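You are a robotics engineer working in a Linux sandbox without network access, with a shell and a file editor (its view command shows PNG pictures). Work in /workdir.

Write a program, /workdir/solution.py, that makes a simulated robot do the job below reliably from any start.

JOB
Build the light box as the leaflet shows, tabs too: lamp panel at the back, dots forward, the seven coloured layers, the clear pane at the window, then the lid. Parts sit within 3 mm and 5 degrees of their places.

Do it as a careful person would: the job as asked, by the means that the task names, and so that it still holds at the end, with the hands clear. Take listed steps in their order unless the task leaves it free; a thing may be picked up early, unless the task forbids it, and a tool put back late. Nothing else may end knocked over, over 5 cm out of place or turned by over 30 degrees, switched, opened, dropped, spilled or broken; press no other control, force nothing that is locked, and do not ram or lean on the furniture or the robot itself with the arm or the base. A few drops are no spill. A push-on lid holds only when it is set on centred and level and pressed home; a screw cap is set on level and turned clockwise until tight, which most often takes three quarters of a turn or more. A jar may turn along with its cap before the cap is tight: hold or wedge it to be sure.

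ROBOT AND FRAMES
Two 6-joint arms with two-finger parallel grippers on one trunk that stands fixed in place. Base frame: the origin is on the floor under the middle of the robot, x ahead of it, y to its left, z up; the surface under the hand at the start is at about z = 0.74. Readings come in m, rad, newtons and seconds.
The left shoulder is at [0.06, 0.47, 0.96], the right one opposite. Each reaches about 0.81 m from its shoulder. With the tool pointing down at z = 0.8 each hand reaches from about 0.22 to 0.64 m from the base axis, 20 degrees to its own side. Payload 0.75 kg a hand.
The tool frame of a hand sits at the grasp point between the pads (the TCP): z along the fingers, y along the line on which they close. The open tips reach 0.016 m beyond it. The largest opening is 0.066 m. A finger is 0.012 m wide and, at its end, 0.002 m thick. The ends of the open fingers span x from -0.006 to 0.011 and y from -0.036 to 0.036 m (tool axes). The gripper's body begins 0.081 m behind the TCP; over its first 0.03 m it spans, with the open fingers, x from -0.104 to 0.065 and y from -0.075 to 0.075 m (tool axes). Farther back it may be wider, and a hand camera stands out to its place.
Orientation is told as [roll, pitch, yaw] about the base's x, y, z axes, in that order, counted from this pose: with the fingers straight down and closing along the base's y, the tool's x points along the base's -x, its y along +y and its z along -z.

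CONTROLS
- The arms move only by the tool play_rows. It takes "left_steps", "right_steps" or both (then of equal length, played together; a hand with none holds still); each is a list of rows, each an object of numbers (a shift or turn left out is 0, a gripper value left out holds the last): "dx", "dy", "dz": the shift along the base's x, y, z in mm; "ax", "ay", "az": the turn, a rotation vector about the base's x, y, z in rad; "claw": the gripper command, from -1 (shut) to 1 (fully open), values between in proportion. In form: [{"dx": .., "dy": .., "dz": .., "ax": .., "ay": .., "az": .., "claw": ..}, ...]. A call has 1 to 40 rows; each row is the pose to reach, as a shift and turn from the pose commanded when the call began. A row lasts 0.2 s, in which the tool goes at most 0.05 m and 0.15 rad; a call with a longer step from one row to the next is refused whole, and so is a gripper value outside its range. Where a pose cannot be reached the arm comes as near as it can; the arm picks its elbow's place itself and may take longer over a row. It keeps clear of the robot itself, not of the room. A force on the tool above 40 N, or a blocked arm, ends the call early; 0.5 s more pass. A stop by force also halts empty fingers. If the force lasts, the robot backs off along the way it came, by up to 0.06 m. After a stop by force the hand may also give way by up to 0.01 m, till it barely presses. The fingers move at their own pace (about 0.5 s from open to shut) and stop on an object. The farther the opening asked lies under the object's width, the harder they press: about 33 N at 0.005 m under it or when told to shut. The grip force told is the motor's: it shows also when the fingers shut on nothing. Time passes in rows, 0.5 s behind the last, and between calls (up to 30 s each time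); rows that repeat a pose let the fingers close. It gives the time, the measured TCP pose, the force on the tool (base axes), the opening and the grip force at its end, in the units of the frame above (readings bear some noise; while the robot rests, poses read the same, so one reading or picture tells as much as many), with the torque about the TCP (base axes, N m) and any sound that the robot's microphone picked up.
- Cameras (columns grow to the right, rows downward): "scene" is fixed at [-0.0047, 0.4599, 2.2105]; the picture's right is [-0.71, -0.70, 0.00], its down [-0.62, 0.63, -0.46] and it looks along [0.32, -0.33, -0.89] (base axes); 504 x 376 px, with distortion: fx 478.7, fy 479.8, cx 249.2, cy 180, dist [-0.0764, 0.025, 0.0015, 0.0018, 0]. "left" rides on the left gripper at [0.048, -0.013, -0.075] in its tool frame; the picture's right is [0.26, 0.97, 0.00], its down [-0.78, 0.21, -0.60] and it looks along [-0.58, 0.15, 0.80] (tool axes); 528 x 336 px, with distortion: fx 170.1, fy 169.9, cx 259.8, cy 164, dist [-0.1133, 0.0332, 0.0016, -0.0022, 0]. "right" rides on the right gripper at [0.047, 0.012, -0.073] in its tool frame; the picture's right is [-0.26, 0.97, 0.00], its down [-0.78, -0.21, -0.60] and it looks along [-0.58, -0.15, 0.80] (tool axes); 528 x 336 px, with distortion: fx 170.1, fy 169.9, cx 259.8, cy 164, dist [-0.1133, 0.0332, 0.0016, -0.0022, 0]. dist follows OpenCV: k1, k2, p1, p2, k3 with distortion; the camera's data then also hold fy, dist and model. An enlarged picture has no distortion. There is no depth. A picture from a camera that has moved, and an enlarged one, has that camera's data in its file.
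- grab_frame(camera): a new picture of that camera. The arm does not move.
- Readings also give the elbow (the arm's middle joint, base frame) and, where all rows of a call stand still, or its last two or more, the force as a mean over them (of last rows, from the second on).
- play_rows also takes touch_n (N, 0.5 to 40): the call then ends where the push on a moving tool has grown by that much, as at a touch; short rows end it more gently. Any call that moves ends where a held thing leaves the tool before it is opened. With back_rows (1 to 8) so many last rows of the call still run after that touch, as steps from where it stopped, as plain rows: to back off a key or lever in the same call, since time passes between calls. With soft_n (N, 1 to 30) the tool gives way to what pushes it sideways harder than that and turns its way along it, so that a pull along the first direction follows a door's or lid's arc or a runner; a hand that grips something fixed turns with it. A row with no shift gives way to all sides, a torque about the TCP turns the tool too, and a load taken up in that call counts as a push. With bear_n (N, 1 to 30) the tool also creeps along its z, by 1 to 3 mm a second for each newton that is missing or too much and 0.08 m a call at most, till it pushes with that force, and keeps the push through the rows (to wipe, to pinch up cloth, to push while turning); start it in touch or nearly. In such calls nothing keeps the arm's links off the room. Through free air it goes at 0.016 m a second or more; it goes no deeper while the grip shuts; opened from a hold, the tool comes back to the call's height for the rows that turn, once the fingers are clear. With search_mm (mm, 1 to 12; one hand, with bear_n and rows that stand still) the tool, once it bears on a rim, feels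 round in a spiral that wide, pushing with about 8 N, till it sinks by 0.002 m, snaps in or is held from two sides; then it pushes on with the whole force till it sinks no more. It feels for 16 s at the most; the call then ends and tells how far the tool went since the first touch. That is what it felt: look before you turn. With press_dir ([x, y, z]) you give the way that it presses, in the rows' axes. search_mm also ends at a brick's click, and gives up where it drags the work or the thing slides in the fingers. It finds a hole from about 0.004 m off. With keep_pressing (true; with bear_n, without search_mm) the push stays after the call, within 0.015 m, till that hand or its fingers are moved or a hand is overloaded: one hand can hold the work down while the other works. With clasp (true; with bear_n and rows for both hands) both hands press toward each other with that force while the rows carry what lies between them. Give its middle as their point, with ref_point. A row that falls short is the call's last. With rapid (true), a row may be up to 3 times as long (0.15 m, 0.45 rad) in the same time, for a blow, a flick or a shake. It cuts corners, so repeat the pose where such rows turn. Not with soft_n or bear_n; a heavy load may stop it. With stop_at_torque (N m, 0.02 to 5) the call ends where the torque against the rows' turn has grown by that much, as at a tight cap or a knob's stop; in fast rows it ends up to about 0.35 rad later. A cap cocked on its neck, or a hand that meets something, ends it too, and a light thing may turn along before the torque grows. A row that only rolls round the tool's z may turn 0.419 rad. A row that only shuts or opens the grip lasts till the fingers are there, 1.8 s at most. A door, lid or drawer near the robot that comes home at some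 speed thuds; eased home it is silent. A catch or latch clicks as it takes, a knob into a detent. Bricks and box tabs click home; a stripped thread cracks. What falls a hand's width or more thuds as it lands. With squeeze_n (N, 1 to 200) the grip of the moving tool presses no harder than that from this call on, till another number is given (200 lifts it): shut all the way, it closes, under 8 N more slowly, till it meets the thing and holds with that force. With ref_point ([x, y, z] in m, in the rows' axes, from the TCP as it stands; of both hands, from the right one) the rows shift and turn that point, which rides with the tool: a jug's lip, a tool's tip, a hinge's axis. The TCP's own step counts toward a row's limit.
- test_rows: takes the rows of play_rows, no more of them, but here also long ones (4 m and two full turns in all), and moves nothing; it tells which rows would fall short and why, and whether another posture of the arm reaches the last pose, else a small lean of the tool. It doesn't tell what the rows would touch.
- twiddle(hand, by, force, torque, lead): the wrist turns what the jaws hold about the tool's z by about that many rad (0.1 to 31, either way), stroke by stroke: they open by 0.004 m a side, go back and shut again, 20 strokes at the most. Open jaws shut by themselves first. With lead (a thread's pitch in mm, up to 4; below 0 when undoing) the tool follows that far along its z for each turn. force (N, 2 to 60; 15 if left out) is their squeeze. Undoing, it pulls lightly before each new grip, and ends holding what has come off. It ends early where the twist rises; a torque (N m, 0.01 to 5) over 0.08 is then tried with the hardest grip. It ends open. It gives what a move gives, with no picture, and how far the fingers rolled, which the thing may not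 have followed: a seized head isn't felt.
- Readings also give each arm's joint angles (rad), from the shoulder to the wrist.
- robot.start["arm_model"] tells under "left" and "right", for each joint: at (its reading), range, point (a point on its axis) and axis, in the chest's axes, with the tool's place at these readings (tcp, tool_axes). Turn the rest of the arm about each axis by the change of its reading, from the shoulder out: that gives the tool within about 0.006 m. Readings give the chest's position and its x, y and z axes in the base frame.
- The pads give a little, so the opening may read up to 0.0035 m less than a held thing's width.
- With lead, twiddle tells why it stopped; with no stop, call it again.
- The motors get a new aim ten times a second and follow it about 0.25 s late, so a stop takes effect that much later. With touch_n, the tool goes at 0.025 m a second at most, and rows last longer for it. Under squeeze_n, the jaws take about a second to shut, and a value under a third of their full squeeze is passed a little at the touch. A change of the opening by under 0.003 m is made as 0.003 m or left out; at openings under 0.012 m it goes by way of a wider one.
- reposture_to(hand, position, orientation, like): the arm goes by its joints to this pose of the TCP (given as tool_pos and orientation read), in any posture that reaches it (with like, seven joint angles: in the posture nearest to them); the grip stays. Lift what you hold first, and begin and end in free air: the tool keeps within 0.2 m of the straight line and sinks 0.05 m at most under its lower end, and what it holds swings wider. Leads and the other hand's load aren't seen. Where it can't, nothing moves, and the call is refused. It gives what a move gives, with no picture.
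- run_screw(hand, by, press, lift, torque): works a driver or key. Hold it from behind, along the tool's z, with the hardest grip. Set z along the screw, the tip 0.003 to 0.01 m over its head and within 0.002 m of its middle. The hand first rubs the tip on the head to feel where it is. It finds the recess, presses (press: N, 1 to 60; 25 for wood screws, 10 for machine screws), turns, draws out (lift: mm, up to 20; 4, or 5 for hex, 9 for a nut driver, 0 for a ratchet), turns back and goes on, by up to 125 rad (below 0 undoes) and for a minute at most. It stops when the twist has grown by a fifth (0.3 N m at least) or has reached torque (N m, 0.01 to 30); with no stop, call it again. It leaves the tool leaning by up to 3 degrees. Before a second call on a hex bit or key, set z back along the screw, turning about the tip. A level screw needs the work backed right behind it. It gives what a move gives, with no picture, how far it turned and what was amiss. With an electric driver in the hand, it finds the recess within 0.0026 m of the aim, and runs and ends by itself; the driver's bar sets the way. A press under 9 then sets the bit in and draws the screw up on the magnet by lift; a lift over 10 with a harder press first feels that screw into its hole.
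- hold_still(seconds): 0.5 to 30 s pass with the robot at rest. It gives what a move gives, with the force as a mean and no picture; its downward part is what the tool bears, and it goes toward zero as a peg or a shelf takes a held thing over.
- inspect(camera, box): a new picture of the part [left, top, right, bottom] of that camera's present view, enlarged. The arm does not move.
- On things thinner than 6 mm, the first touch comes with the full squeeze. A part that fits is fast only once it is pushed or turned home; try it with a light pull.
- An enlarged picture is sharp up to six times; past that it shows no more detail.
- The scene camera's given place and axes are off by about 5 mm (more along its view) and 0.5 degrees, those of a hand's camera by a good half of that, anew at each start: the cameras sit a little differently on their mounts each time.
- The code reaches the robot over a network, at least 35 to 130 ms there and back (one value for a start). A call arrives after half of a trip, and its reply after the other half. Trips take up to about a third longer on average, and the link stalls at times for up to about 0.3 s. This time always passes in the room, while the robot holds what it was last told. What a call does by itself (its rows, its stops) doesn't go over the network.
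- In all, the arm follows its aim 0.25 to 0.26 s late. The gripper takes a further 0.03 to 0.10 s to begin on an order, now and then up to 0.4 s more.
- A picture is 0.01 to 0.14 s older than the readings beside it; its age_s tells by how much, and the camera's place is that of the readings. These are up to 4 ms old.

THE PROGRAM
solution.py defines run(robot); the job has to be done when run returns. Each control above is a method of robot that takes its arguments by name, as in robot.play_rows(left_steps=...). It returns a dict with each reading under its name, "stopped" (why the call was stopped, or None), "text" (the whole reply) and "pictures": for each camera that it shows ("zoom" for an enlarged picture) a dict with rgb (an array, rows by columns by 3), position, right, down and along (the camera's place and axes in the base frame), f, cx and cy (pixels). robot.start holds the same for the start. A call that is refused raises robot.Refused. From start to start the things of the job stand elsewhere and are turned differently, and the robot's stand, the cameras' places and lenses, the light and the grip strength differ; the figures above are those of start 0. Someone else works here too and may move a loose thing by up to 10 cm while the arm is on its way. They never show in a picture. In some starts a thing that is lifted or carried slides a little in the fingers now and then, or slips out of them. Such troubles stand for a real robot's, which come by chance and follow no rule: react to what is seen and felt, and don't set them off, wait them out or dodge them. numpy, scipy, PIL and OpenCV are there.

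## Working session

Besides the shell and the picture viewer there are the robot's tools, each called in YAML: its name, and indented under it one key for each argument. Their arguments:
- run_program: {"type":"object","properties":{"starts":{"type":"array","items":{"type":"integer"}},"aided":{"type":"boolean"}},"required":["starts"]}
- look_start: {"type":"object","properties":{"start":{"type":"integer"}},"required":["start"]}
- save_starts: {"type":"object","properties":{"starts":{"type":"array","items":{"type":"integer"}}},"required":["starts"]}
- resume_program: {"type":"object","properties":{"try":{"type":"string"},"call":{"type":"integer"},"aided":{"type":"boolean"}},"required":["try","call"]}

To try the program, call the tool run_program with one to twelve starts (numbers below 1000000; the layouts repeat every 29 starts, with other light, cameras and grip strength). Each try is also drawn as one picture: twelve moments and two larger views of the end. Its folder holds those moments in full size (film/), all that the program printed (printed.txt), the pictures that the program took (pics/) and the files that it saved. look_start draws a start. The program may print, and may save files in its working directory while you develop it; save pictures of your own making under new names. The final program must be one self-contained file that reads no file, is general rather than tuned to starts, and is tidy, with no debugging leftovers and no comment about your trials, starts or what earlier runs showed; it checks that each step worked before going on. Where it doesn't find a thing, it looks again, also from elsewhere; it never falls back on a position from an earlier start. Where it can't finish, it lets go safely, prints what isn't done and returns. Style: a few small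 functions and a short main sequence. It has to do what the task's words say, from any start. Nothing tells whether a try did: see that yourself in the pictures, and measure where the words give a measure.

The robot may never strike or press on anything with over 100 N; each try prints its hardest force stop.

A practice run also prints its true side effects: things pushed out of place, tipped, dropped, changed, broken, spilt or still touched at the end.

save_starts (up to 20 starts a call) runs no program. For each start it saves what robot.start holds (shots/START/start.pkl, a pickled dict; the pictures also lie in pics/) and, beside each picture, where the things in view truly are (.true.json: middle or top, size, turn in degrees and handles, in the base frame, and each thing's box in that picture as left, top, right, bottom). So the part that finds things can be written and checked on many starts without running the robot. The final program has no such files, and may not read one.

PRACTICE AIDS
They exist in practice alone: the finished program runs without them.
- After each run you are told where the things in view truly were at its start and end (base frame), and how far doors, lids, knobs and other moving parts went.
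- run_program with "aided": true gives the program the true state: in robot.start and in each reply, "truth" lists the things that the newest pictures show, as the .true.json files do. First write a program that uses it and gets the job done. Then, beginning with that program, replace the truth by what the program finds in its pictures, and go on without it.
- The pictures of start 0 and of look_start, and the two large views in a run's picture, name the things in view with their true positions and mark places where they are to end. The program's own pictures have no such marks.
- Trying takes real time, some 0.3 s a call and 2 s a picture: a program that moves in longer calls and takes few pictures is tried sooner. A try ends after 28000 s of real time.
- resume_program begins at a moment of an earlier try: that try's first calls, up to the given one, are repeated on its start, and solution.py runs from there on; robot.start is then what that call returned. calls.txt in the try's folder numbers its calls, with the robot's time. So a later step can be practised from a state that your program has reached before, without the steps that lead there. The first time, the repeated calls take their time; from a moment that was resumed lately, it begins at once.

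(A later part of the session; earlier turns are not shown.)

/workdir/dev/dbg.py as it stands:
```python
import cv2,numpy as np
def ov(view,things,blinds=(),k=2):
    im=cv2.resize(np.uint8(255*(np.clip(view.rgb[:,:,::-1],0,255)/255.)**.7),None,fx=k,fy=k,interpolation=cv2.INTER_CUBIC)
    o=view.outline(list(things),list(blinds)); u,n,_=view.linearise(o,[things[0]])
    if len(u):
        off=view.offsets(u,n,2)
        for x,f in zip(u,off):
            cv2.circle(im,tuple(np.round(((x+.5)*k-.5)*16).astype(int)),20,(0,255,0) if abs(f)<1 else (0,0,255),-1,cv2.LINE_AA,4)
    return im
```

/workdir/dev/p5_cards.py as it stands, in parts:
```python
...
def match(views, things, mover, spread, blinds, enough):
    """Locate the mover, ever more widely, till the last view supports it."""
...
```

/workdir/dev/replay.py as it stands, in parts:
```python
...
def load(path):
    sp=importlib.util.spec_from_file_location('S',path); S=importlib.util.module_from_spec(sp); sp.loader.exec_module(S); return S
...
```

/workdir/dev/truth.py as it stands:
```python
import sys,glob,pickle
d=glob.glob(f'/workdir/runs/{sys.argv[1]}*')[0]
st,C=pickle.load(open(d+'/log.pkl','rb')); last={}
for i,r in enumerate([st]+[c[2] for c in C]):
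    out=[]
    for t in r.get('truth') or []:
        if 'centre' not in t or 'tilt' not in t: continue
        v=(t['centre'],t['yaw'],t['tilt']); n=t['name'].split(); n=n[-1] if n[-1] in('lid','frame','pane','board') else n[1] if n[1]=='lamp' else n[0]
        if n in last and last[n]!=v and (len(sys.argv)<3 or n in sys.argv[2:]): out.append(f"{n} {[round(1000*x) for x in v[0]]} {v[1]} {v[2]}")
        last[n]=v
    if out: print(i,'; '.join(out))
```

```bash
cd /workdir && cat > dev/slides.py <<'E'
import re,glob,sys,numpy as np,pickle
for d in sorted(sum((glob.glob(f'/workdir/runs/{a}*') for a in sys.argv[1:]),[])):
    out=[]; last=None
    for l in open(d+'/notes.txt'):
        m=re.match(r'\[(\d+)\] (?:held|card) (\w+) +\[([^\]]*)\] +\[([^\]]*)\]',l)
        if m and m[2]!=last and m[2]!='lid':
            v=np.array(m[4].split(),float); out.append(f"{m[2][:2]} {v[0]:.0f},{v[2]:.0f},{v[4]:.0f}"); last=m[2]
    print(d[14:],' '.join(out))
    st,C=pickle.load(open(d+'/log.pkl','rb')); last={}
    for i,r in enumerate([st]+[c[2] for c in C]):
        for t in r.get('truth') or []:
            n=t['name']
            if 'centre' in t and 'tilt' in t:
                c=np.array(t['centre'])
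                if n in last and np.linalg.norm(c-last[n])>0.012 and abs(c[2]-last[n][2])<0.003 and c[2]<0.806: print('   moved',i,n,last[n],c)
                last[n]=c
E
python3 dev/slides.py 017 018; grep -E "held lid|CAUGHT" runs/018_start4/notes.txt | cut -c1-80
```

```text
017_start10 la -3,-1,-4 pi 1,-1,-8 or 0,-1,3 ye -0,-2,0 gr 1,0,-7 te -0,-2,9 bl -1,-1,-0 pu -1,-3,-4 cl 0,-0,-6
017_start12 la 0,-3,-0 pi -1,-1,-6 or -2,-2,2 ye -2,-2,-4 gr -2,0,-7 te -1,-1,-4 bl -3,1,-2 pu -2,-4,-6 cl -1,0,4
017_start13 la 4,-1,7 pi -2,-3,-5 or 0,-1,6 ye 1,-2,4 gr 0,-1,1 te -1,-3,2 bl -0,-2,0 pu 1,-3,4 cl 1,-2,1
017_start2 la 2,-2,3
   moved 50 white light box frame [ 0.49  -0.064  0.794] [ 0.496 -0.008  0.794]
017_start3 la 2,-2,6 pi 0,-2,-4 or 0,-2,4 ye 6,-5,72 gr 0,0,-1 te -2,-2,2 bl -0,-1,-4 pu 3,-2,19 cl 4,-1,44
017_start7 
018_start12 la 0,-2,-2 pi -1,-2,-3 or -1,-1,-10 ye 3,-2,-1 gr -1,-1,-4 te -3,-3,-5 bl -4,0,-4 pu -2,-4,-7 cl -2,-0,-8
018_start2 la 4,-2,10
018_start3 la -1,-4,7 pi 1,-0,-2 or -1,-2,-2 ye -2,-4,0 gr 1,-1,-0 te -1,-2,5 bl 1,1,-4 pu -3,-3,-8 cl 6,-2,50
018_start4 la 0,-1,2 pi 2,-0,-3 or -0,-2,-1 ye 2,-4,4 gr 0,-0,-8 te 1,-2,-1 bl -0,-2,-4 pu 1,-3,8 cl -0,-2,-4
018_start5 la -1,-4,0 pi 1,-1,-10 or 5,-3,58 ye 0,-3,2 gr 0,1,-6 te -1,-2,-3 bl 0,-1,-6 pu -2,-2,-4 cl -0,1,-2
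018_start6 la -1,0,-3 pi 1,-0,-7 or -1,-4,4 ye -2,-2,-2 gr -1,0,-8 te -3,-3,-7 bl 1,-0,0 pu -1,-4,-1 cl -1,-1,-1
018_start7 la -2,-4,8 pi -0,-1,-14 or 1,-1,1 ye -0,-2,-5 gr 5,-4,77 te -0,-2,4 bl 2,-2,-1 pu -2,-3,3 cl 4,-0,36
018_start8 la 1,0,5 pi 1,-1,-9 or -0,-1,-6 ye 1,-1,1 gr -0,-1,-4 te 0,-1,-6 bl 0,-0,-1 pu 1,-2,0 cl 0,-1,-1
[311] held lid [ -2.6   6.7  66.9  15.9 -30.1  59.1]  [0.94] [0.78]
[313] held lid [  3.7  -5.   36.1  -7.4  -2.9 -35.8]  [0.96] [0.86]
[315] held lid [ 1.4 -3.3  8.9 -6.6  2.7 -3.2]  [0.88] [0.84]
[317] held lid [-0.5  1.3 12.6  1.6 -3.2 -2.8]  [0.91] [0.88]
[319] held lid [ 1.2 -2.9 11.9 -0.6  1.8 -4.1]  [0.91] [0.9]
[321] held lid [-1.4 -0.2 11.5 -3.   4.4  4.2]  [0.93] [0.84]
[323] held lid [ 0.6 -2.2 13.3  0.5 -3.  -6.2]  [0.89] [0.85]
[325] held lid [-0.2 -0.6 10.8 -3.2  4.1  1.1]  [0.88] [0.86]
[327] held lid [  1.3   1.2   4.9 -29.5  -4.5  -0.2]  [0.9] [0.89]
[327] CAUGHT
[329] held lid [ -0.3  -0.2   9.7  13.3  10.6 -12.2]  [0.9] [0.87]
[331] held lid [ 1.   1.2 12.3 -0.5  2.  -5.3]  [0.9] [0.84]
[333] held lid [  2.6   1.1   6.9 -17.5  17.4  -1.1]  [0.93] [0.86]
[333] CAUGHT
[335] held lid [-2.2 -1.   8.4  7.8  7.2  1.2]  [0.9] [0.89]
[337] held lid [-1.8 -0.6 11.  -4.2  4.6 -8. ]  [0.92] [0.87]
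[339] held lid [-1.5  0.5 11.8 -0.4  2.5  4. ]  [0.87] [0.87]
[341] held lid [  0.9   0.6   4.7 -33.4  -4.1  -4. ]  [0.91] [0.88]
[341] CAUGHT
[343] held lid [-1.5  2.2  9.8 27.2 -5.3 -5.7]  [0.87] [0.91]
[345] held lid [  1.2  -2.9   8.7  10.2  12.3 -26.6]  [0.9] [0.87]
[347] held lid [  0.6   0.2  13.2   3.3   1.7 -12.5]  [0.9] [0.86]
[349] held lid [ 1.6 -0.8 -1.4 -0.3 -3.1 -3.1]  [0.92] [0.82]
```

```bash
cd /workdir && cat > dev/bias.py <<'E'
import re,glob,sys,numpy as np,pickle
from scipy.spatial.transform import Rotation as R
np.set_printoptions(precision=2,suppress=True)
order=['lamp','pink','orang','yello','green','teal','blue','purpl','clear']
allc={}
for d in sorted(sum((glob.glob(f'/workdir/runs/{a}*') for a in sys.argv[1:]),[])):
    st,C=pickle.load(open(d+'/log.pkl','rb')); E=[]
    for l in open(d+'/notes.txt'):
        m=re.match(r'\[(\d+)\] held (\w+) +\[([^\]]*)\]',l)
        if not m: continue
        v=np.array(m[3].split(),float); T=C[int(m[1])-1][2].get('truth') or []
        f=[t for t in T if 'frame' in t['name']]; key={'lid':'box lid'}.get(m[2],m[2]); o=[t for t in T if key in t['name'] and 'flap' not in t['name']]
        if not f or not o: continue
        rel=(np.array(o[0]['centre'])-f[0]['centre'])*1000+[0,0,46.5]
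        if m[2]=='lid':
            if v[2]<20: E.append(v[:3]+[0,0,85]+R.from_rotvec(v[3:]/1000).apply([0,0,28.5])-rel)
        elif 85<v[2]<100:
            allc.setdefault(m[2] in('lamp','orang','yello','teal','purpl'),[]).append(v[:3]+[(4-order.index(m[2]))*11,0,8]+R.from_rotvec(v[3:]/1000).apply([0,0,53.5])-rel)
    if E: print(d[14:],len(E),np.mean(E,0),np.std(E,0))
for k,v in allc.items(): print('left' if k else 'right',len(v),np.mean(v,0),np.std(v,0))
E
python3 dev/bias.py 018; python3 dev/replay.py 018_start4 325 327 349 353; ls -la /tmp/a.png
```

```text
018_start12 12 [ 0.39 -0.51 -0.8 ] [0.4  0.62 0.29]
018_start3 3 [ 0.31 -1.23 -0.8 ] [0.38 0.22 0.36]
018_start4 18 [ 0.85 -1.08 -1.06] [0.49 0.55 0.4 ]
018_start5 9 [ 0.31 -1.46 -1.06] [0.28 0.56 0.3 ]
018_start6 3 [ 1.02 -1.59 -1.37] [0.11 0.49 0.05]
018_start8 3 [ 0.63 -0.53 -0.93] [0.4  0.55 0.25]
left 75 [ 0.2  -0.08 -0.66] [0.59 0.31 0.44]
right 90 [ 0.58 -0.26 -0.63] [0.81 0.43 0.37]
-rw-r--r-- 1 agent agent 1909010 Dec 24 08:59 /tmp/a.png
```

View /tmp/a.png

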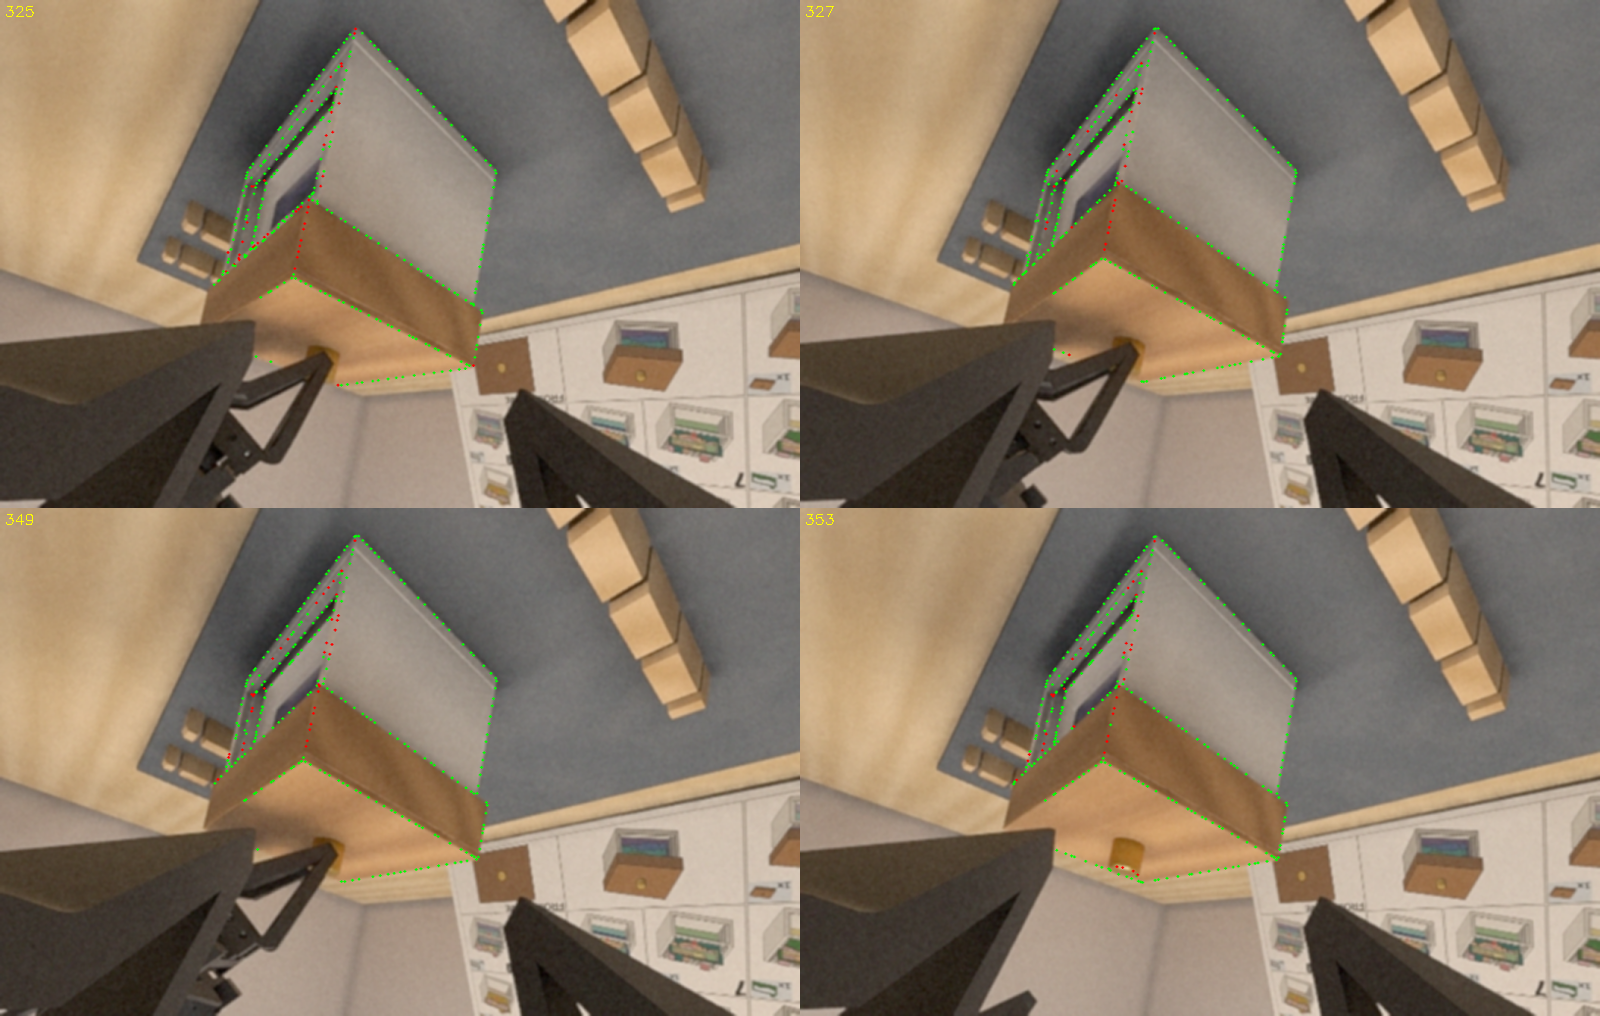

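```bash
cd /workdir && for a in "017_start3 yellow" "017_start3 purple" "017_start3 pane" "018_start3 pane" "018_start5 orange" "018_start7 green" "018_start7 pane"; do echo "$a: $(python3 dev/truth.py $a | awk -F'[][, ]+' '$5>803' | head -6 | sed 's/ -\?[0-9]*\.0 / /; s/ [a-z]* / /' | tr '\n' '|')"; done;  python3 dev/truth.py 018_start7 lamp | head -8 | tr '\n' '|'; grep -c . runs/018_start7/calls.txt; sed -n 17,20p runs/018_start7/calls.txt
```

```text
017_start3 yellow: 120 [568, 234, 831] 0|121 [568, 237, 935] 4|122 [504, 28, 931] 4|125 [511, 36, 915] 0|126 [506, 31, 903] 0|129 [505, 30, 874] 0|
017_start3 purple: 239 [497, 235, 830] 4|240 [498, 234, 939] 3|241 [499, 234, 941] 3|243 [462, 30, 927] 1|246 [465, 35, 918] 0|247 [462, 31, 901] 0|
017_start3 pane: 267 [426, -173, 831] 5|268 [427, -173, 941] 5|269 [427, -172, 943] 5|271 [448, 30, 925] 2|274 [454, 26, 918] 0|275 [451, 29, 902] 0|
018_start3 pane: 279 [433, -177, 829] 5|280 [434, -176, 946] 5|281 [435, -176, 948] 4|282 [449, 30, 933] 4|285 [454, 26, 917] 0|286 [449, 28, 903] 1|
018_start5 orange: 81 [528, 236, 833] 0|82 [527, 236, 945] 3|83 [528, 236, 947] 3|84 [514, 31, 934] 4|86 [514, 31, 934] 3|87 [521, 34, 920] 0|
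018_start7 green: 135 [500, -173, 834] 1|136 [501, -171, 951] 3|137 [502, -171, 952] 4|138 [492, 29, 934] 5|139 [492, 30, 934] 5|141 [500, 25, 915] 1|
018_start7 pane: 258 [432, -173, 834] 1|259 [433, -176, 949] 2|260 [433, -176, 951] 2|261 [446, 32, 934] 2|264 [454, 27, 919] 0|265 [449, 32, 903] 1|
17 lamp [613, 235, 801] -90.0 3|18 lamp [614, 235, 831] -90.0 3|19 lamp [615, 237, 948] -89.0 3|20 lamp [616, 237, 950] -89.0 3|21 lamp [539, 26, 939] -90.0 1|24 lamp [540, 35, 915] -90.0 0|25 lamp [541, 33, 908] -90.0 0|27 lamp [541, 33, 907] -90.0 0|354
17 20.9 s play_rows
18 22.6 s play_rows
19 24.2 s play_rows
20 28.1 s play_rows
```

```bash
cd /workdir/dev && ls -la && cat build.sh && wc -l p*.py wrap.py && cat p1_geom.py p2_sight.py
```

```text
total 200
drwxr-xr-x 2 agent agent  4096 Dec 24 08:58 .
drwxr-xr-x 7 agent agent  4096 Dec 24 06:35 ..
-rw-r--r-- 1 agent agent  2669 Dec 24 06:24 base.py
-rw-r--r-- 1 agent agent  1278 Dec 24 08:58 bias.py
-rwxr-xr-x 1 agent agent   311 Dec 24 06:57 build.sh
-rw-r--r-- 1 agent agent 43846 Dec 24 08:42 clean.py
-rw-r--r-- 1 agent agent  2120 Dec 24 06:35 collect.py
-rw-r--r-- 1 agent agent   486 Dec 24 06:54 dbg.py
-rw-r--r-- 1 agent agent  2659 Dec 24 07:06 dims.py
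-rw-r--r-- 1 agent agent  2915 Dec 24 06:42 fing.py
-rw-r--r-- 1 agent agent  2420 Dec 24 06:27 geo.py
-rw-r--r-- 1 agent agent   813 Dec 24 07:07 joints.py
-rw-r--r-- 1 agent agent  1902 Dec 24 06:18 kin.py
-rw-r--r-- 1 agent agent   206 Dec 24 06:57 mock.py
-rw-r--r-- 1 agent agent  9777 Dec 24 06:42 old_solution.py
-rw-r--r-- 1 agent agent  1290 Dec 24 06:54 p1_geom.py
-rw-r--r-- 1 agent agent  3941 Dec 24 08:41 p2_kit.py
-rw-r--r-- 1 agent agent 11061 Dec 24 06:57 p2_sight.py
-rw-r--r-- 1 agent agent  8568 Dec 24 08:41 p3_arm.py
-rw-r--r-- 1 agent agent  7467 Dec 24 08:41 p4_survey.py
-rw-r--r-- 1 agent agent  7064 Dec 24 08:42 p5_cards.py
-rw-r--r-- 1 agent agent  3296 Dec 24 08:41 p6_lid.py
-rw-r--r-- 1 agent agent  1159 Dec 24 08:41 p7_main.py
-rw-r--r-- 1 agent agent   747 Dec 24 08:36 pics.py
-rw-r--r-- 1 agent agent  1915 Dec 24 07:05 replay.py
-rw-r--r-- 1 agent agent   434 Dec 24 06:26 sheet.py
-rw-r--r-- 1 agent agent   876 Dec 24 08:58 slides.py
-rw-r--r-- 1 agent agent   606 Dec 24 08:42 sumry.py
-rw-r--r-- 1 agent agent   622 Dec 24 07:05 truth.py
-rw-r--r-- 1 agent agent  4729 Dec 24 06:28 vis0.py
-rw-r--r-- 1 agent agent  2047 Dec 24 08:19 wrap.py
#!/bin/bash
# usage: build.sh 'python lines to append'
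cd /workdir; cat dev/p1_geom.py dev/p2_sight.py dev/p2_kit.py dev/p3_arm.py dev/p4_survey.py dev/p5_cards.py $(ls dev/p6*.py dev/p7*.py 2>/dev/null) > dev/clean.py
(cat dev/clean.py; echo "VERBOSE=True; NCARDS=9"; echo "$1"; cat dev/wrap.py) > solution.py
   52 p1_geom.py
   84 p2_kit.py
  202 p2_sight.py
  161 p3_arm.py
  151 p4_survey.py
  153 p5_cards.py
   72 p6_lid.py
   40 p7_main.py
   15 pics.py
   42 wrap.py
  972 total
from functools import cached_property
from itertools import product

import cv2
import numpy as np
from scipy.linalg import block_diag
from scipy.spatial.transform import Rotation

MM = 0.001
SIDE = {"left": 1, "right": -1}


class Trouble(Exception):
    """A step did not work."""


# ---------------------------------------------------------------- poses

def pose(position=(0, 0, 0), axes=np.eye(3)):
    T = np.eye(4)
    T[:3, :3], T[:3, 3] = axes, position
    return T


def turn(vector):
    return Rotation.from_rotvec(vector).as_matrix()


def place(T, points):
    return np.asarray(points) @ T[:3, :3].T + T[:3, 3]


def nudge(T, step):
    """T shifted by step[:3] and turned about its own origin by step[3:], in base axes."""
    return pose(T[:3, 3] + step[:3], turn(step[3:]) @ T[:3, :3])


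def shifted(T, shift):
    return pose(T[:3, 3] + shift, T[:3, :3])


def gap(A, B):
    """The step that nudges A to B."""
    return np.r_[B[:3, 3] - A[:3, 3], Rotation.from_matrix(B[:3, :3] @ A[:3, :3].T).as_rotvec()]


def pointing(position, heading, lean):
    """A tool pose that leans from straight down toward a heading, with its camera underneath."""
    return pose(position, turn([0, 0, heading]) @ turn([0, -lean, 0]) @ np.diag([-1.0, 1.0, -1.0]))


inv = np.linalg.inv


# ---------------------------------------------------------------- things and pictures

class Thing:
    """A rigid thing, posed in the frame of its carrier. Its boxes and lines are given in mm."""

    def __init__(self, name, boxes=(), lines=(), local=np.eye(4), carrier=None):
        self.name, self.local, self.carrier = name, local, carrier
        self.boxes = np.reshape(boxes, (-1, 3, 2)) * MM
        points, ways = along(np.reshape(lines, (-1, 2, 3)) * MM)
        self.points, self.ways = (np.r_[a, b] for a, b in zip(creases(self.boxes), (points, ways)))

    @property
    def pose(self):
        return self.local if self.carrier is None else self.carrier.pose @ self.local

    def hand_to(self, carrier):
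        self.local, self.carrier = self.pose if carrier is None else inv(carrier.pose) @ self.pose, carrier

    def rides_on(self, other):
        return self is other or self.carrier is not None and self.carrier.rides_on(other)

    def hides(self, points, eye):
        if not len(self.boxes):
            return np.zeros(len(points), bool)
        home = inv(self.pose)
        points = place(home, points).astype(np.float32)
        rays = (place(home, eye) - points + 1e-9).astype(np.float32)
        enter, leave = np.float32(0), np.float32(1)
        for k in range(3):
            a, b = ((np.float32(self.boxes[:, k, end] + margin) - points[:, k, None]) / rays[:, k, None]
                    for end, margin in ((0, 3e-5), (1, -3e-5)))
            enter, leave = np.maximum(enter, np.minimum(a, b)), np.minimum(leave, np.maximum(a, b))
        return (leave > enter).any(1)


def along(lines, step=2.5 * MM):
    """Points spread over lines, and the lines' ways there."""
    points, ways = [np.empty((0, 3))], [np.empty((0, 3))]
    for a, b in lines:
        length = np.linalg.norm(b - a)
        n = int(length / step + 0.05)
        points.append(a + np.outer(np.arange(n) + 0.5, b - a) / max(n, 1))
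        ways.append(np.tile((b - a) / length, (n, 1)))
    return np.concatenate(points), np.concatenate(ways)


def creases(boxes):
    """Points on those edges of boxes that are edges of their union, too."""
    corners = np.array(list(product((0, 1), repeat=3)))
    points, ways = along([box[range(3), [a, b]] for box in boxes for a in corners for b in corners
                          if (b >= a).all() and (b - a).sum() == 1])
    around = points[:, None, None] + (corners[:, None] - 0.5) * 2e-4
    filled = ((around > boxes[..., 0]) & (around < boxes[..., 1])).all(3).any(2).sum(1)
    keep = (filled == 2) | (filled == 6)
    return points[keep], ways[keep]


class View:
    """An enlarged picture, with the thing that stands for its camera."""

    def __init__(self, picture, camera):
        self.camera, self.f, self.centre = camera, picture["f"], np.array([picture["cx"], picture["cy"]])
        rgb = picture["rgb"].astype(np.float32)
        self.rgb = cv2.GaussianBlur(rgb * np.float32(200 / max(np.percentile(rgb.max(2), 97), 90)), (0, 0), 0.7)
        self.size = np.array(rgb.shape[1::-1])

    def project(self, points):
        seen = place(inv(self.camera.pose), points)
        return seen[..., :2] / np.maximum(seen[..., 2:], 1e-3) * self.f + self.centre

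    def shows(self, points, things):
        pixels = self.project(points)
        shown = ((pixels > 3) & (pixels < self.size - 4)).all(1)
        for thing in things:
            shown[shown] = ~thing.hides(points[shown], self.camera.pose[:3, 3])
        return shown

    def outline(self, things, blinds):
        """The things' edge points that this view should show: owners, points and ways, in their own frames."""
        found = []
        for thing in things:
            points = place(thing.pose, thing.points)
            index = np.flatnonzero(self.shows(points, things + blinds))
            index = np.random.default_rng(0).permutation(index)
            cells = np.c_[self.project(points[index]) // 6, np.abs(thing.ways[index]).argmax(1)]
            index = index[np.unique(cells, axis=0, return_index=True)[1]]
            found.append((thing, thing.points[index], thing.ways[index]))
        return found

    def linearise(self, outline, loose):
        """Where the outline's points fall, their normals, and how they shift as the loose things are nudged."""
        points = np.concatenate([place(thing.pose, p) for thing, p, _ in outline])
        ways = np.concatenate([w @ thing.pose[:3, :3].T for thing, _, w in outline])
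        axes, seen = self.camera.pose[:3, :3], place(inv(self.camera.pose), points)
        slopes = (axes.T[:2] - (seen[:, :2] / seen[:, 2:])[..., None] * axes[:, 2]) * self.f / seen[:, 2:, None]
        normals = np.einsum("nij,nj->ni", slopes, ways)[:, ::-1] * [-1, 1]
        blocks = []
        for mover in loose:
            share = np.concatenate([np.full(len(p), int(thing.rides_on(mover)) - self.camera.rides_on(mover))
                                    for thing, p, _ in outline])
            base = mover.pose[:3, :3] @ mover.local[:3, :3].T
            swing = np.cross((points - mover.pose[:3, 3])[:, None], slopes)
            blocks.append(share[:, None, None] * np.concatenate([slopes @ base, swing @ base], 2))
        return self.project(points), normals / np.linalg.norm(normals, axis=1)[:, None], np.concatenate(blocks, 2)

    @cached_property
    def distances(self):
        """For twelve directions, each pixel's distance from the nearest edge that runs that way."""
        smooth = cv2.GaussianBlur(self.rgb, (0, 0), 0.7)
        gx, gy = cv2.Sobel(smooth, cv2.CV_32F, 1, 0), cv2.Sobel(smooth, cv2.CV_32F, 0, 1)
        best = (gx ** 2 + gy ** 2).argmax(2)[..., None]
        gx, gy = (np.take_along_axis(g, best, 2)[..., 0] for g in (gx, gy))
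        edges = cv2.Canny(gx.astype(np.int16), gy.astype(np.int16), 18, 40, L2gradient=True) > 0
        sector = np.arctan2(gy, gx) * 12 / np.pi
        maps = [cv2.distanceTransform(np.uint8(~edges | (np.abs((sector - k + 6) % 12 - 6) > 0.95)), cv2.DIST_L2, 3)
                for k in range(12)]
        return np.pad(maps, ((0, 0), (1, 1), (1, 1)), constant_values=5)

    def offsets(self, pixels, normals, reach):
        """How far along its normal the nearest clear edge lies from each pixel; nan where there is none."""
        steps = np.arange(-reach - 1, reach + 1.1, 0.5)
        profile = 0
        for k in range(-2, 3):
            at = np.float32((pixels + k * normals[:, ::-1] * [-1, 1])[:, None] + steps[:, None] * normals[:, None])
            profile = profile + cv2.remap(self.rgb, at, None, cv2.INTER_LINEAR, borderMode=cv2.BORDER_REPLICATE) / 5
        slope = np.linalg.norm(profile[:, 2:] - profile[:, :-2], axis=2)
        before, here, after, steps = slope[:, :-2], slope[:, 1:-1], slope[:, 2:], steps[2:-2]
        merit = ((here >= before) & (here > after) & (here > 6)) * np.minimum(here, 25) * np.exp(-(steps / reach) ** 2)
        exact = steps + 0.25 * (before - after) / np.minimum(before - 2 * here + after, -1e-6)
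        return np.where(merit.any(1), exact[range(len(pixels)), merit.argmax(1)], np.nan)


def doubt(shift, tilt):
    """A matrix that turns unit noise into likely nudges of so many mm and degrees."""
    return np.diag(np.r_[np.broadcast_to(shift, 3) * MM, np.radians(np.broadcast_to(tilt, 3))])


def about(pivot):
    """Put before a doubt, this lets it turn a thing about a pivot, given from the thing's origin."""
    return np.block([[np.eye(3), np.cross(pivot, np.eye(3)).T], [np.zeros((3, 3)), np.eye(3)]])


def seek(views, things, mover, spread, blinds=()):
    """Nudge the mover, anywhere within its doubt, so that the things' edges best meet those of the pictures."""
    rng, parts = np.random.default_rng(0), []
    for view in views:
        pixels, normals, shifts = view.linearise(view.outline(things, list(blinds)), [mover])
        some = rng.permutation(np.flatnonzero(np.abs(shifts).sum((1, 2))))[:300]
        sector = np.round(np.arctan2(normals[some, 1], normals[some, 0]) * 12 / np.pi).astype(int) % 12
        parts.append((view, np.float32(pixels[some] + 1.5), sector, np.float32(shifts[some] @ spread)))
    shifts = np.concatenate([part[3] for part in parts]).reshape(-1, spread.shape[1])
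    if len(shifts) < 20:
        return
    gains, modes = np.linalg.eigh(shifts.T @ shifts / len(shifts))
    gains, best = np.sqrt(np.maximum(gains, 1e-6)), np.zeros((1, len(gains)))
    for width in (100, 12, 6, 3, 1.5, 0.7):
        steps = rng.normal(size=(2500, len(gains))) * np.minimum(min(1.2, 0.2 * width), width / gains)
        trials = np.r_[best, best[rng.integers(len(best), size=len(steps))] + steps @ modes.T]
        cost = 0.012 * (trials ** 2).sum(1)
        for view, pixels, sector, shift in parts:
            x, y = ((pixels[:, k] + np.float32(trials) @ shift[:, k].T).astype(np.int32).clip(0, view.size[k] + 1)
                    for k in (0, 1))
            cost += np.minimum(view.distances[sector, y, x], min(2 + width, 14)).sum(1) * 2 / len(shifts)
        best = trials[np.argsort(cost)[:int(min(10 + 4 * width, 60))]]
    mover.local = nudge(mover.local, spread @ best[0])


def refine(views, things, spreads, blinds=(), priors=None):
    """Fit the poses of the loose things to the pictures' edges, each within its doubt of its prior pose."""
    priors = {**{mover: mover.local for mover in spreads}, **(priors or {})}
    stiffness = block_diag(*(inv(s @ s.T + 1e-10 * np.eye(6)) for s in spreads.values()))
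    for reach in (4, 3, 2, 2):
        if reach != 2:
            outlines = [view.outline(things, list(blinds)) for view in views]
        rows, misses = [np.empty((0, len(stiffness)))], [np.empty(0)]
        for view, outline in zip(views, outlines):
            pixels, normals, shifts = view.linearise(outline, spreads)
            if len(pixels):
                offsets = view.offsets(pixels, normals, reach)
                rows.append(np.einsum("ni,nij->nj", normals, shifts)[np.isfinite(offsets)])
                misses.append(offsets[np.isfinite(offsets)])
        rows, misses, step = np.concatenate(rows), np.concatenate(misses), np.zeros(len(stiffness))
        pull = stiffness @ np.concatenate([gap(mover.local, priors[mover]) for mover in spreads])
        for _ in range(4):
            weighed = rows.T * 0.5 / (1 + ((misses - rows @ step) / (0.3 * reach)) ** 2)
            step = np.linalg.solve(weighed @ rows + stiffness, weighed @ misses + pull)
        for mover, part in zip(spreads, step.reshape(-1, 6)):
            mover.local = nudge(mover.local, part)


def support(view, things, blinds=()):
    """The share of the things' edges that the picture shows where they should be."""
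    pixels, normals, _ = view.linearise(view.outline(things, list(blinds)), things[:1])
    return np.sum(np.abs(view.offsets(pixels, normals, 2)) < 1) / max(len(pixels), 25) if len(pixels) else 0.0


def locate(views, things, mover, spread, blinds=()):
    prior = mover.local
    seek(views, things, mover, spread, blinds)
    refine(views, things, {mover: spread}, blinds, {mover: prior})
```

```bash
cd /workdir/dev && cat p2_kit.py p3_arm.py
```

```text
# ---------------------------------------------------------------- the kit (mm)

BOARD = 0.748                                             # height of the board that the kit stands on, m
RIM, FLOOR, PITCH = 93, 8, 11                             # the frame's top, its floor, and from slot to slot
LEAFLET = [("lamp panel", 42), ("pink layer", -42), ("orange layer", -14), ("yellow layer", 14),
           ("green layer", 42), ("teal layer", -42), ("blue layer", -14), ("purple layer", 14),
           ("clear pane", 42)]                            # from the back to the window, with each tab's place


def mirrored(x, y, z):
    return [(x, y, z), (x, (-y[1], -y[0]), z)]


def grid(xs, ys, zs):
    return np.array(list(product(xs, ys, zs))) * MM


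def border(x, y, z):
    """Points round a level rectangle."""
    return np.r_[grid([-x, x], np.linspace(-y, y, 5), [z]), grid(np.linspace(-x, x, 5)[1:-1], [-y, y], [z])]


def frame_model():
    inside = (-65.6, 65.6)
    boxes = mirrored((-57, 57), (65.6, 72.5), (0, RIM)) + [
        ((52, 57), inside, (0, RIM)), ((-57, -52), inside, (84.4, RIM)), ((-57, -52), inside, (0, 13.8)),
        ((-52, 52), inside, (0, FLOOR))]
    for x in (np.arange(10) - 4.5) * PITCH:
        boxes += mirrored((max(x - 4, -52), min(x + 4, 52)), (59.6, 65.6), (FLOOR, 89.4))
        boxes += mirrored((x - 1.5, x + 1.5), (59.6, 65.6), (RIM - 1, RIM))
    frame = Thing("frame", boxes)
    frame.marks = [("white", 1, border(53, 68, RIM)), ("white", -1, np.r_[border(70, 86, 0), border(66, 82, RIM)])]
    return frame


def card_model(name, tab):
    bar = {"lamp panel": 0, "clear pane": 5}.get(name, 8)
    y, z, low = 65 - bar, 85 - bar, 5 if name == "clear pane" else 62
    window = [[(-1, -y, z), (-1, y, z)], [(-1, y, low), (-1, y, z)], [(-1, -y, low), (-1, -y, z)]]
    card = Thing(name, [((-1, 1), (-65, 65), (0, 85)), ((-1, 1), (tab - 11, tab + 11), (85, 107))],
                 window if bar else [])
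    colour = {"lamp": "red", "clear": "white"}.get(name.split()[0], name.split()[0])
    body = colour if bar else "white"
    card.colour, card.play = colour, doubt([1, 0.5, 1], [0.4, 0.9, 0.4])
    card.seat = pose(np.array([(4 - LEAFLET.index((name, tab))) * PITCH, 0, FLOOR]) * MM)
    card.marks = [(colour, 0.5, grid([0], [tab - 7, tab, tab + 7], [92, 103])),
                  (body, 0.5, grid([0], np.linspace(-62, 62, 9), [83])),
                  (colour, -0.4, grid([0], [tab - 17, tab + 17], [98, 104])),
                  (body, -0.4, grid([0], [-70, 70], [78, 84])),
                  (body, -0.3, grid([5], [-tab - 8, -tab + 8], [90]))]
    return card


def rack_model(cards):
    """The two rails that hold a row of cards."""
    feet = np.array([card.pose[:3, 3] for card in cards])
    low, high = feet[:, 0].min() / MM, feet[:, 0].max() / MM
    return Thing("rack", mirrored((-14, high - low + 14), (37, 53), (0, 22.2)),
                 local=pose([low * MM, feet[:, 1].mean(), BOARD]))


def lid_model():
    ring = [(10 * np.cos(a), 10 * np.sin(a), 57) for a in np.linspace(0, 2 * np.pi, 17)]
    lid = Thing("lid", [((-62, 62), (-77.5, 77.5), (0, 37))], list(zip(ring, ring[1:])))
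    lid.play = doubt(1.6, 0.8)
    lid.marks = [("wood", 1, np.r_[border(56, 72, 37), border(30, 40, 37)]), ("wood", -0.8, border(72, 88, 20))]
    return lid


def fingertip_model(opening):
    lines = np.array([[(7.7, -0.1, 16), (-2, -0.1, 16)], [(-2, -0.1, 16), (-11.5, 2.6, -10)],
                      [(7.7, 2.4, 16), (12.9, 13.9, -10)]]) + [0, opening / MM / 2, 0]
    return Thing("fingertips", lines=np.r_[lines, lines * [1, -1, 1]])


def finger_boxes(opening):
    """Stepped boxes round the fingers: what they hide from a camera."""
    boxes, y = [], opening / MM / 2
    for z in (6, -4, -16, -30, -50):
        back = 16 - z
        boxes += mirrored((-3 - 0.37 * back, 9 + 0.25 * back), (y, y + 4 + 0.5 * back), (z, min(z + 20, 17)))
    return np.array(boxes) * MM


# ---------------------------------------------------------------- arms

class Arm:
    """One arm, steered in joint space so that friction and the readings' errors can be allowed for."""

    JOINTS = [0, 1, 3, 4, 5, 6]
    LENGTH = 0.606                                        # from the shoulder to the wrist, stretched out
    PLAY = np.array([4.5, 15, 9, 4.5, 4.5, 4.5]) * 0.001  # half the dead band of each joint, rad
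    WANDER = np.array([10, 12, 15, 45, 45, 45]) * 0.001   # how far each joint may be from its reading

    def __init__(self, robot, name):
        start, model = robot.start, robot.start["arm_model"][name]
        self.robot, self.name, self.side = robot, name, SIDE[name]
        self.chest = pose(start["chest position"], np.array(start["chest axes"]).T)
        self.zero, self.limits, self.points, self.axes = (
            np.array(model[key], float)[self.JOINTS] for key in ("at", "range", "point", "axis"))
        self.axes /= np.linalg.norm(self.axes, axis=1)[:, None]
        self.flange = pose(model["tcp"], np.array(model["tool_axes"]).T)
        self.errors = []                                  # pairs of (read angles, error seen there)
        self.hand = Thing(name + " hand")
        self.read(start)
        self.order, self.slack, self.sag = self.angles, np.zeros(6), np.zeros(6)
        mount = inv(self.hand.pose) @ camera_pose(start["pictures"][name])
        self.camera = Thing(name + " camera", local=mount, carrier=self.hand)

    def read(self, reply):
        self.angles = np.array(reply[self.name + "_joint angles"])[self.JOINTS]
        self.opening = reply[self.name + "_opening"]
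        shift, twist = self.error(self.angles)
        self.hand.local = shifted(self.forward(self.angles + twist), shift)
        self.hand.boxes = finger_boxes(self.opening)

    def look(self, box):
        return View(self.robot.inspect(camera=self.name, box=box)["pictures"]["zoom"], self.camera)

    def forward(self, q, jacobian=False):
        T, lines = self.chest, []
        for point, axis, R in zip(self.points, self.axes, turn(self.axes * (q - self.zero)[:, None])):
            lines.append((place(T, point), T[:3, :3] @ axis))
            T = T @ pose(point - R @ point, R)
        T = T @ self.flange
        if jacobian:
            points, axes = np.swapaxes(lines, 0, 1)
            return T, np.c_[np.cross(axes, T[:3, 3] - points), axes].T
        return T

    def inverse(self, goal, q):
        for _ in range(30):
            T, J = self.forward(q, True)
            miss = gap(T, goal)
            if np.abs(miss).max() < 1e-6:
                break
            step = np.linalg.solve(J.T @ J + 1e-5 * np.eye(6), J.T @ miss)
            q = q + step / max(1, np.abs(step).max() / 0.3)
        return q

    def learn(self):
        """Keep in mind how the hand, as just seen, differs from its readings: by a shift and a twist of the wrist."""
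        twist = np.zeros(6)
        for _ in range(4):
            T, J = self.forward(self.angles + twist, True)
            miss = gap(T, self.hand.pose)
            twist[3:] += np.linalg.solve(J[3:, 3:], miss[3:])
        self.errors.append((self.angles, np.r_[miss[:3], twist]))

    def error(self, q):
        """The shift and twist to expect where the joints read q."""
        if not self.errors:
            return np.zeros(3), np.zeros(6)
        places, errors = map(np.array, zip(*self.errors[::-1]))
        weights = (0.6 ** np.arange(len(places)) + 0.02) / (((places - q) ** 2).sum(1) + 0.002) ** 2
        return np.split(weights @ errors / weights.sum(), [3])

    def doubt(self):
        """How far off the hand may be; less so near postures in which it has been seen."""
        novelty = min([0.8] + [np.linalg.norm(self.angles - at) for at, _ in self.errors]) + 0.2
        return np.c_[self.forward(self.angles, True)[1] * self.WANDER, doubt(6, 0)[:, :3]] * novelty

    def wrist(self, goals):
        """The wrist's bearing and elevation from the shoulder at these tool poses, and half the elbow's bend."""
        x, y, z = np.moveaxis(goals[..., :3, :] @ [0, 0, -0.2, 1] - place(self.chest, self.points[1]), -1, 0)
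        half = np.arccos(np.minimum(np.sqrt(x ** 2 + y ** 2 + z ** 2) / self.LENGTH, 1))
        return np.arctan2(y, x), np.arctan2(z, np.hypot(x, y)), half

    def ease(self, goals):
        """About how far the arm stays from the end of its reach and from a straight wrist at these tool poses, rad."""
        bearing, elevation, half = self.wrist(goals)
        pitch = elevation - half
        forearm = np.stack([np.cos(bearing) * np.cos(pitch), np.sin(bearing) * np.cos(pitch), np.sin(pitch)], -1)
        return np.minimum(2 * (half + np.minimum(elevation, 0.1)) - 0.2, np.arccos((forearm * goals[..., :3, 2]).sum(-1)))

    def posture(self, goal):
        """What the joints read at a tool pose, with the elbow up and the wrist bent down; None if out of reach."""
        bearing, elevation, half = self.wrist(goal)
        q = np.array([-self.side * bearing, 1.37 - elevation - half, max(0.2 + 2 * half, 0.4), 0, 0, 0])
        q[3:] = Rotation.from_matrix(self.forward(q)[:3, :3].T @ goal[:3, :3]).as_euler("ZYZ")
        q[[3, 5]] *= -self.side
        for _ in range(2):
            shift, twist = self.error(q)
            q = self.inverse(shifted(goal, -shift), q + twist) - twist
        there = np.abs(gap(self.forward(q + twist), shifted(goal, -shift))).max() < MM
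        free = np.all((q > self.limits[:, 0] + 0.02) & (q < self.limits[:, 1] - 0.02))
        return q if there and free and q[2] > 0.3 and q[4] > 0.12 else None

    def path(self, goals, pace):
        path = [self.angles]
        for goal in goals:
            q0, q1 = path[-1], self.posture(goal)
            if q1 is None:
                raise Trouble(f"the {self.name} arm cannot reach {goal[:3, 3].round(3)}")
            between = [self.forward(q) for q in np.linspace(q0, q1, 9)]
            p0, p1 = between[0][:3, 3], between[-1][:3, 3]
            swing = 8 * max(np.linalg.norm(gap(A, B)[3:]) for A, B in zip(between, between[1:]))
            n = int(max(np.linalg.norm(p1 - p0) / pace, swing / min(0.11, 5 * pace))) + 1
            for k in np.arange(1, n + 1) / n:
                q = q0 + k * (q1 - q0)
                path.append(self.inverse(pose(p0 + k * (p1 - p0), self.forward(q)[:3, :3]), q))
        return path

    def move(self, *goals, pace=0.035, then=None, claw=None):
        """Carry the tool along straight lines. `then` is the shift that will follow: the joints run
        up to the goal in that sense, so that they land repeatably and go on without a dead band."""
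        path = self.path(goals, pace)
        if then is not None:
            sense = np.sign(self.inverse(shifted(self.forward(path[-1]), then), path[-1]) - path[-1])
            path += [path[-1] - sense * self.PLAY * k for k in (1, 1, 0.6, 0.3, 0)]
        orders = [self.order]
        for before, q in zip(path, path[1:]):
            self.slack = np.clip(self.slack + 8 * (q - before), -self.PLAY, self.PLAY)
            order = q + self.sag + self.slack
            step = gap(self.forward(orders[-1]), self.forward(order))
            n = int(max(np.linalg.norm(step[:3]) / 0.046, np.linalg.norm(step[3:]) / 0.14)) + 1
            orders += list(np.linspace(orders[-1], order, n + 1)[1:])
        self.play(orders[1:] + orders[-1:], claw)
        trust = min(1, 0.45 + np.linalg.norm(path[-1] - path[0]))
        self.sag = self.sag + trust * (self.order - self.slack - self.angles - self.sag)

    def grip(self, claw):
        self.play([self.order] * 3, claw)

    def play(self, orders, claw):
        for batch in (orders[k:k + 40] for k in range(0, len(orders), 40)):
            origin, rows = self.forward(self.order), []
            for q in batch:
                step = gap(origin, self.forward(q)) * [1000, 1000, 1000, 1, 1, 1]
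                rows.append(dict(zip(("dx", "dy", "dz", "ax", "ay", "az"), map(float, step))))
                if claw is not None:
                    rows[-1]["claw"] = claw
            reply = self.robot.play_rows(**{self.name + "_steps": rows})
            self.order = batch[-1]
            self.read(reply)
            if reply["stopped"]:
                self.order, self.slack = self.angles, np.zeros(6)
                raise Trouble(f"the {self.name} arm was stopped: {reply['stopped']}")


def camera_pose(picture):
    axes = np.c_[picture["right"], picture["down"], picture["along"]]
    return pose(picture["position"], Rotation.from_matrix(axes).as_matrix())
```

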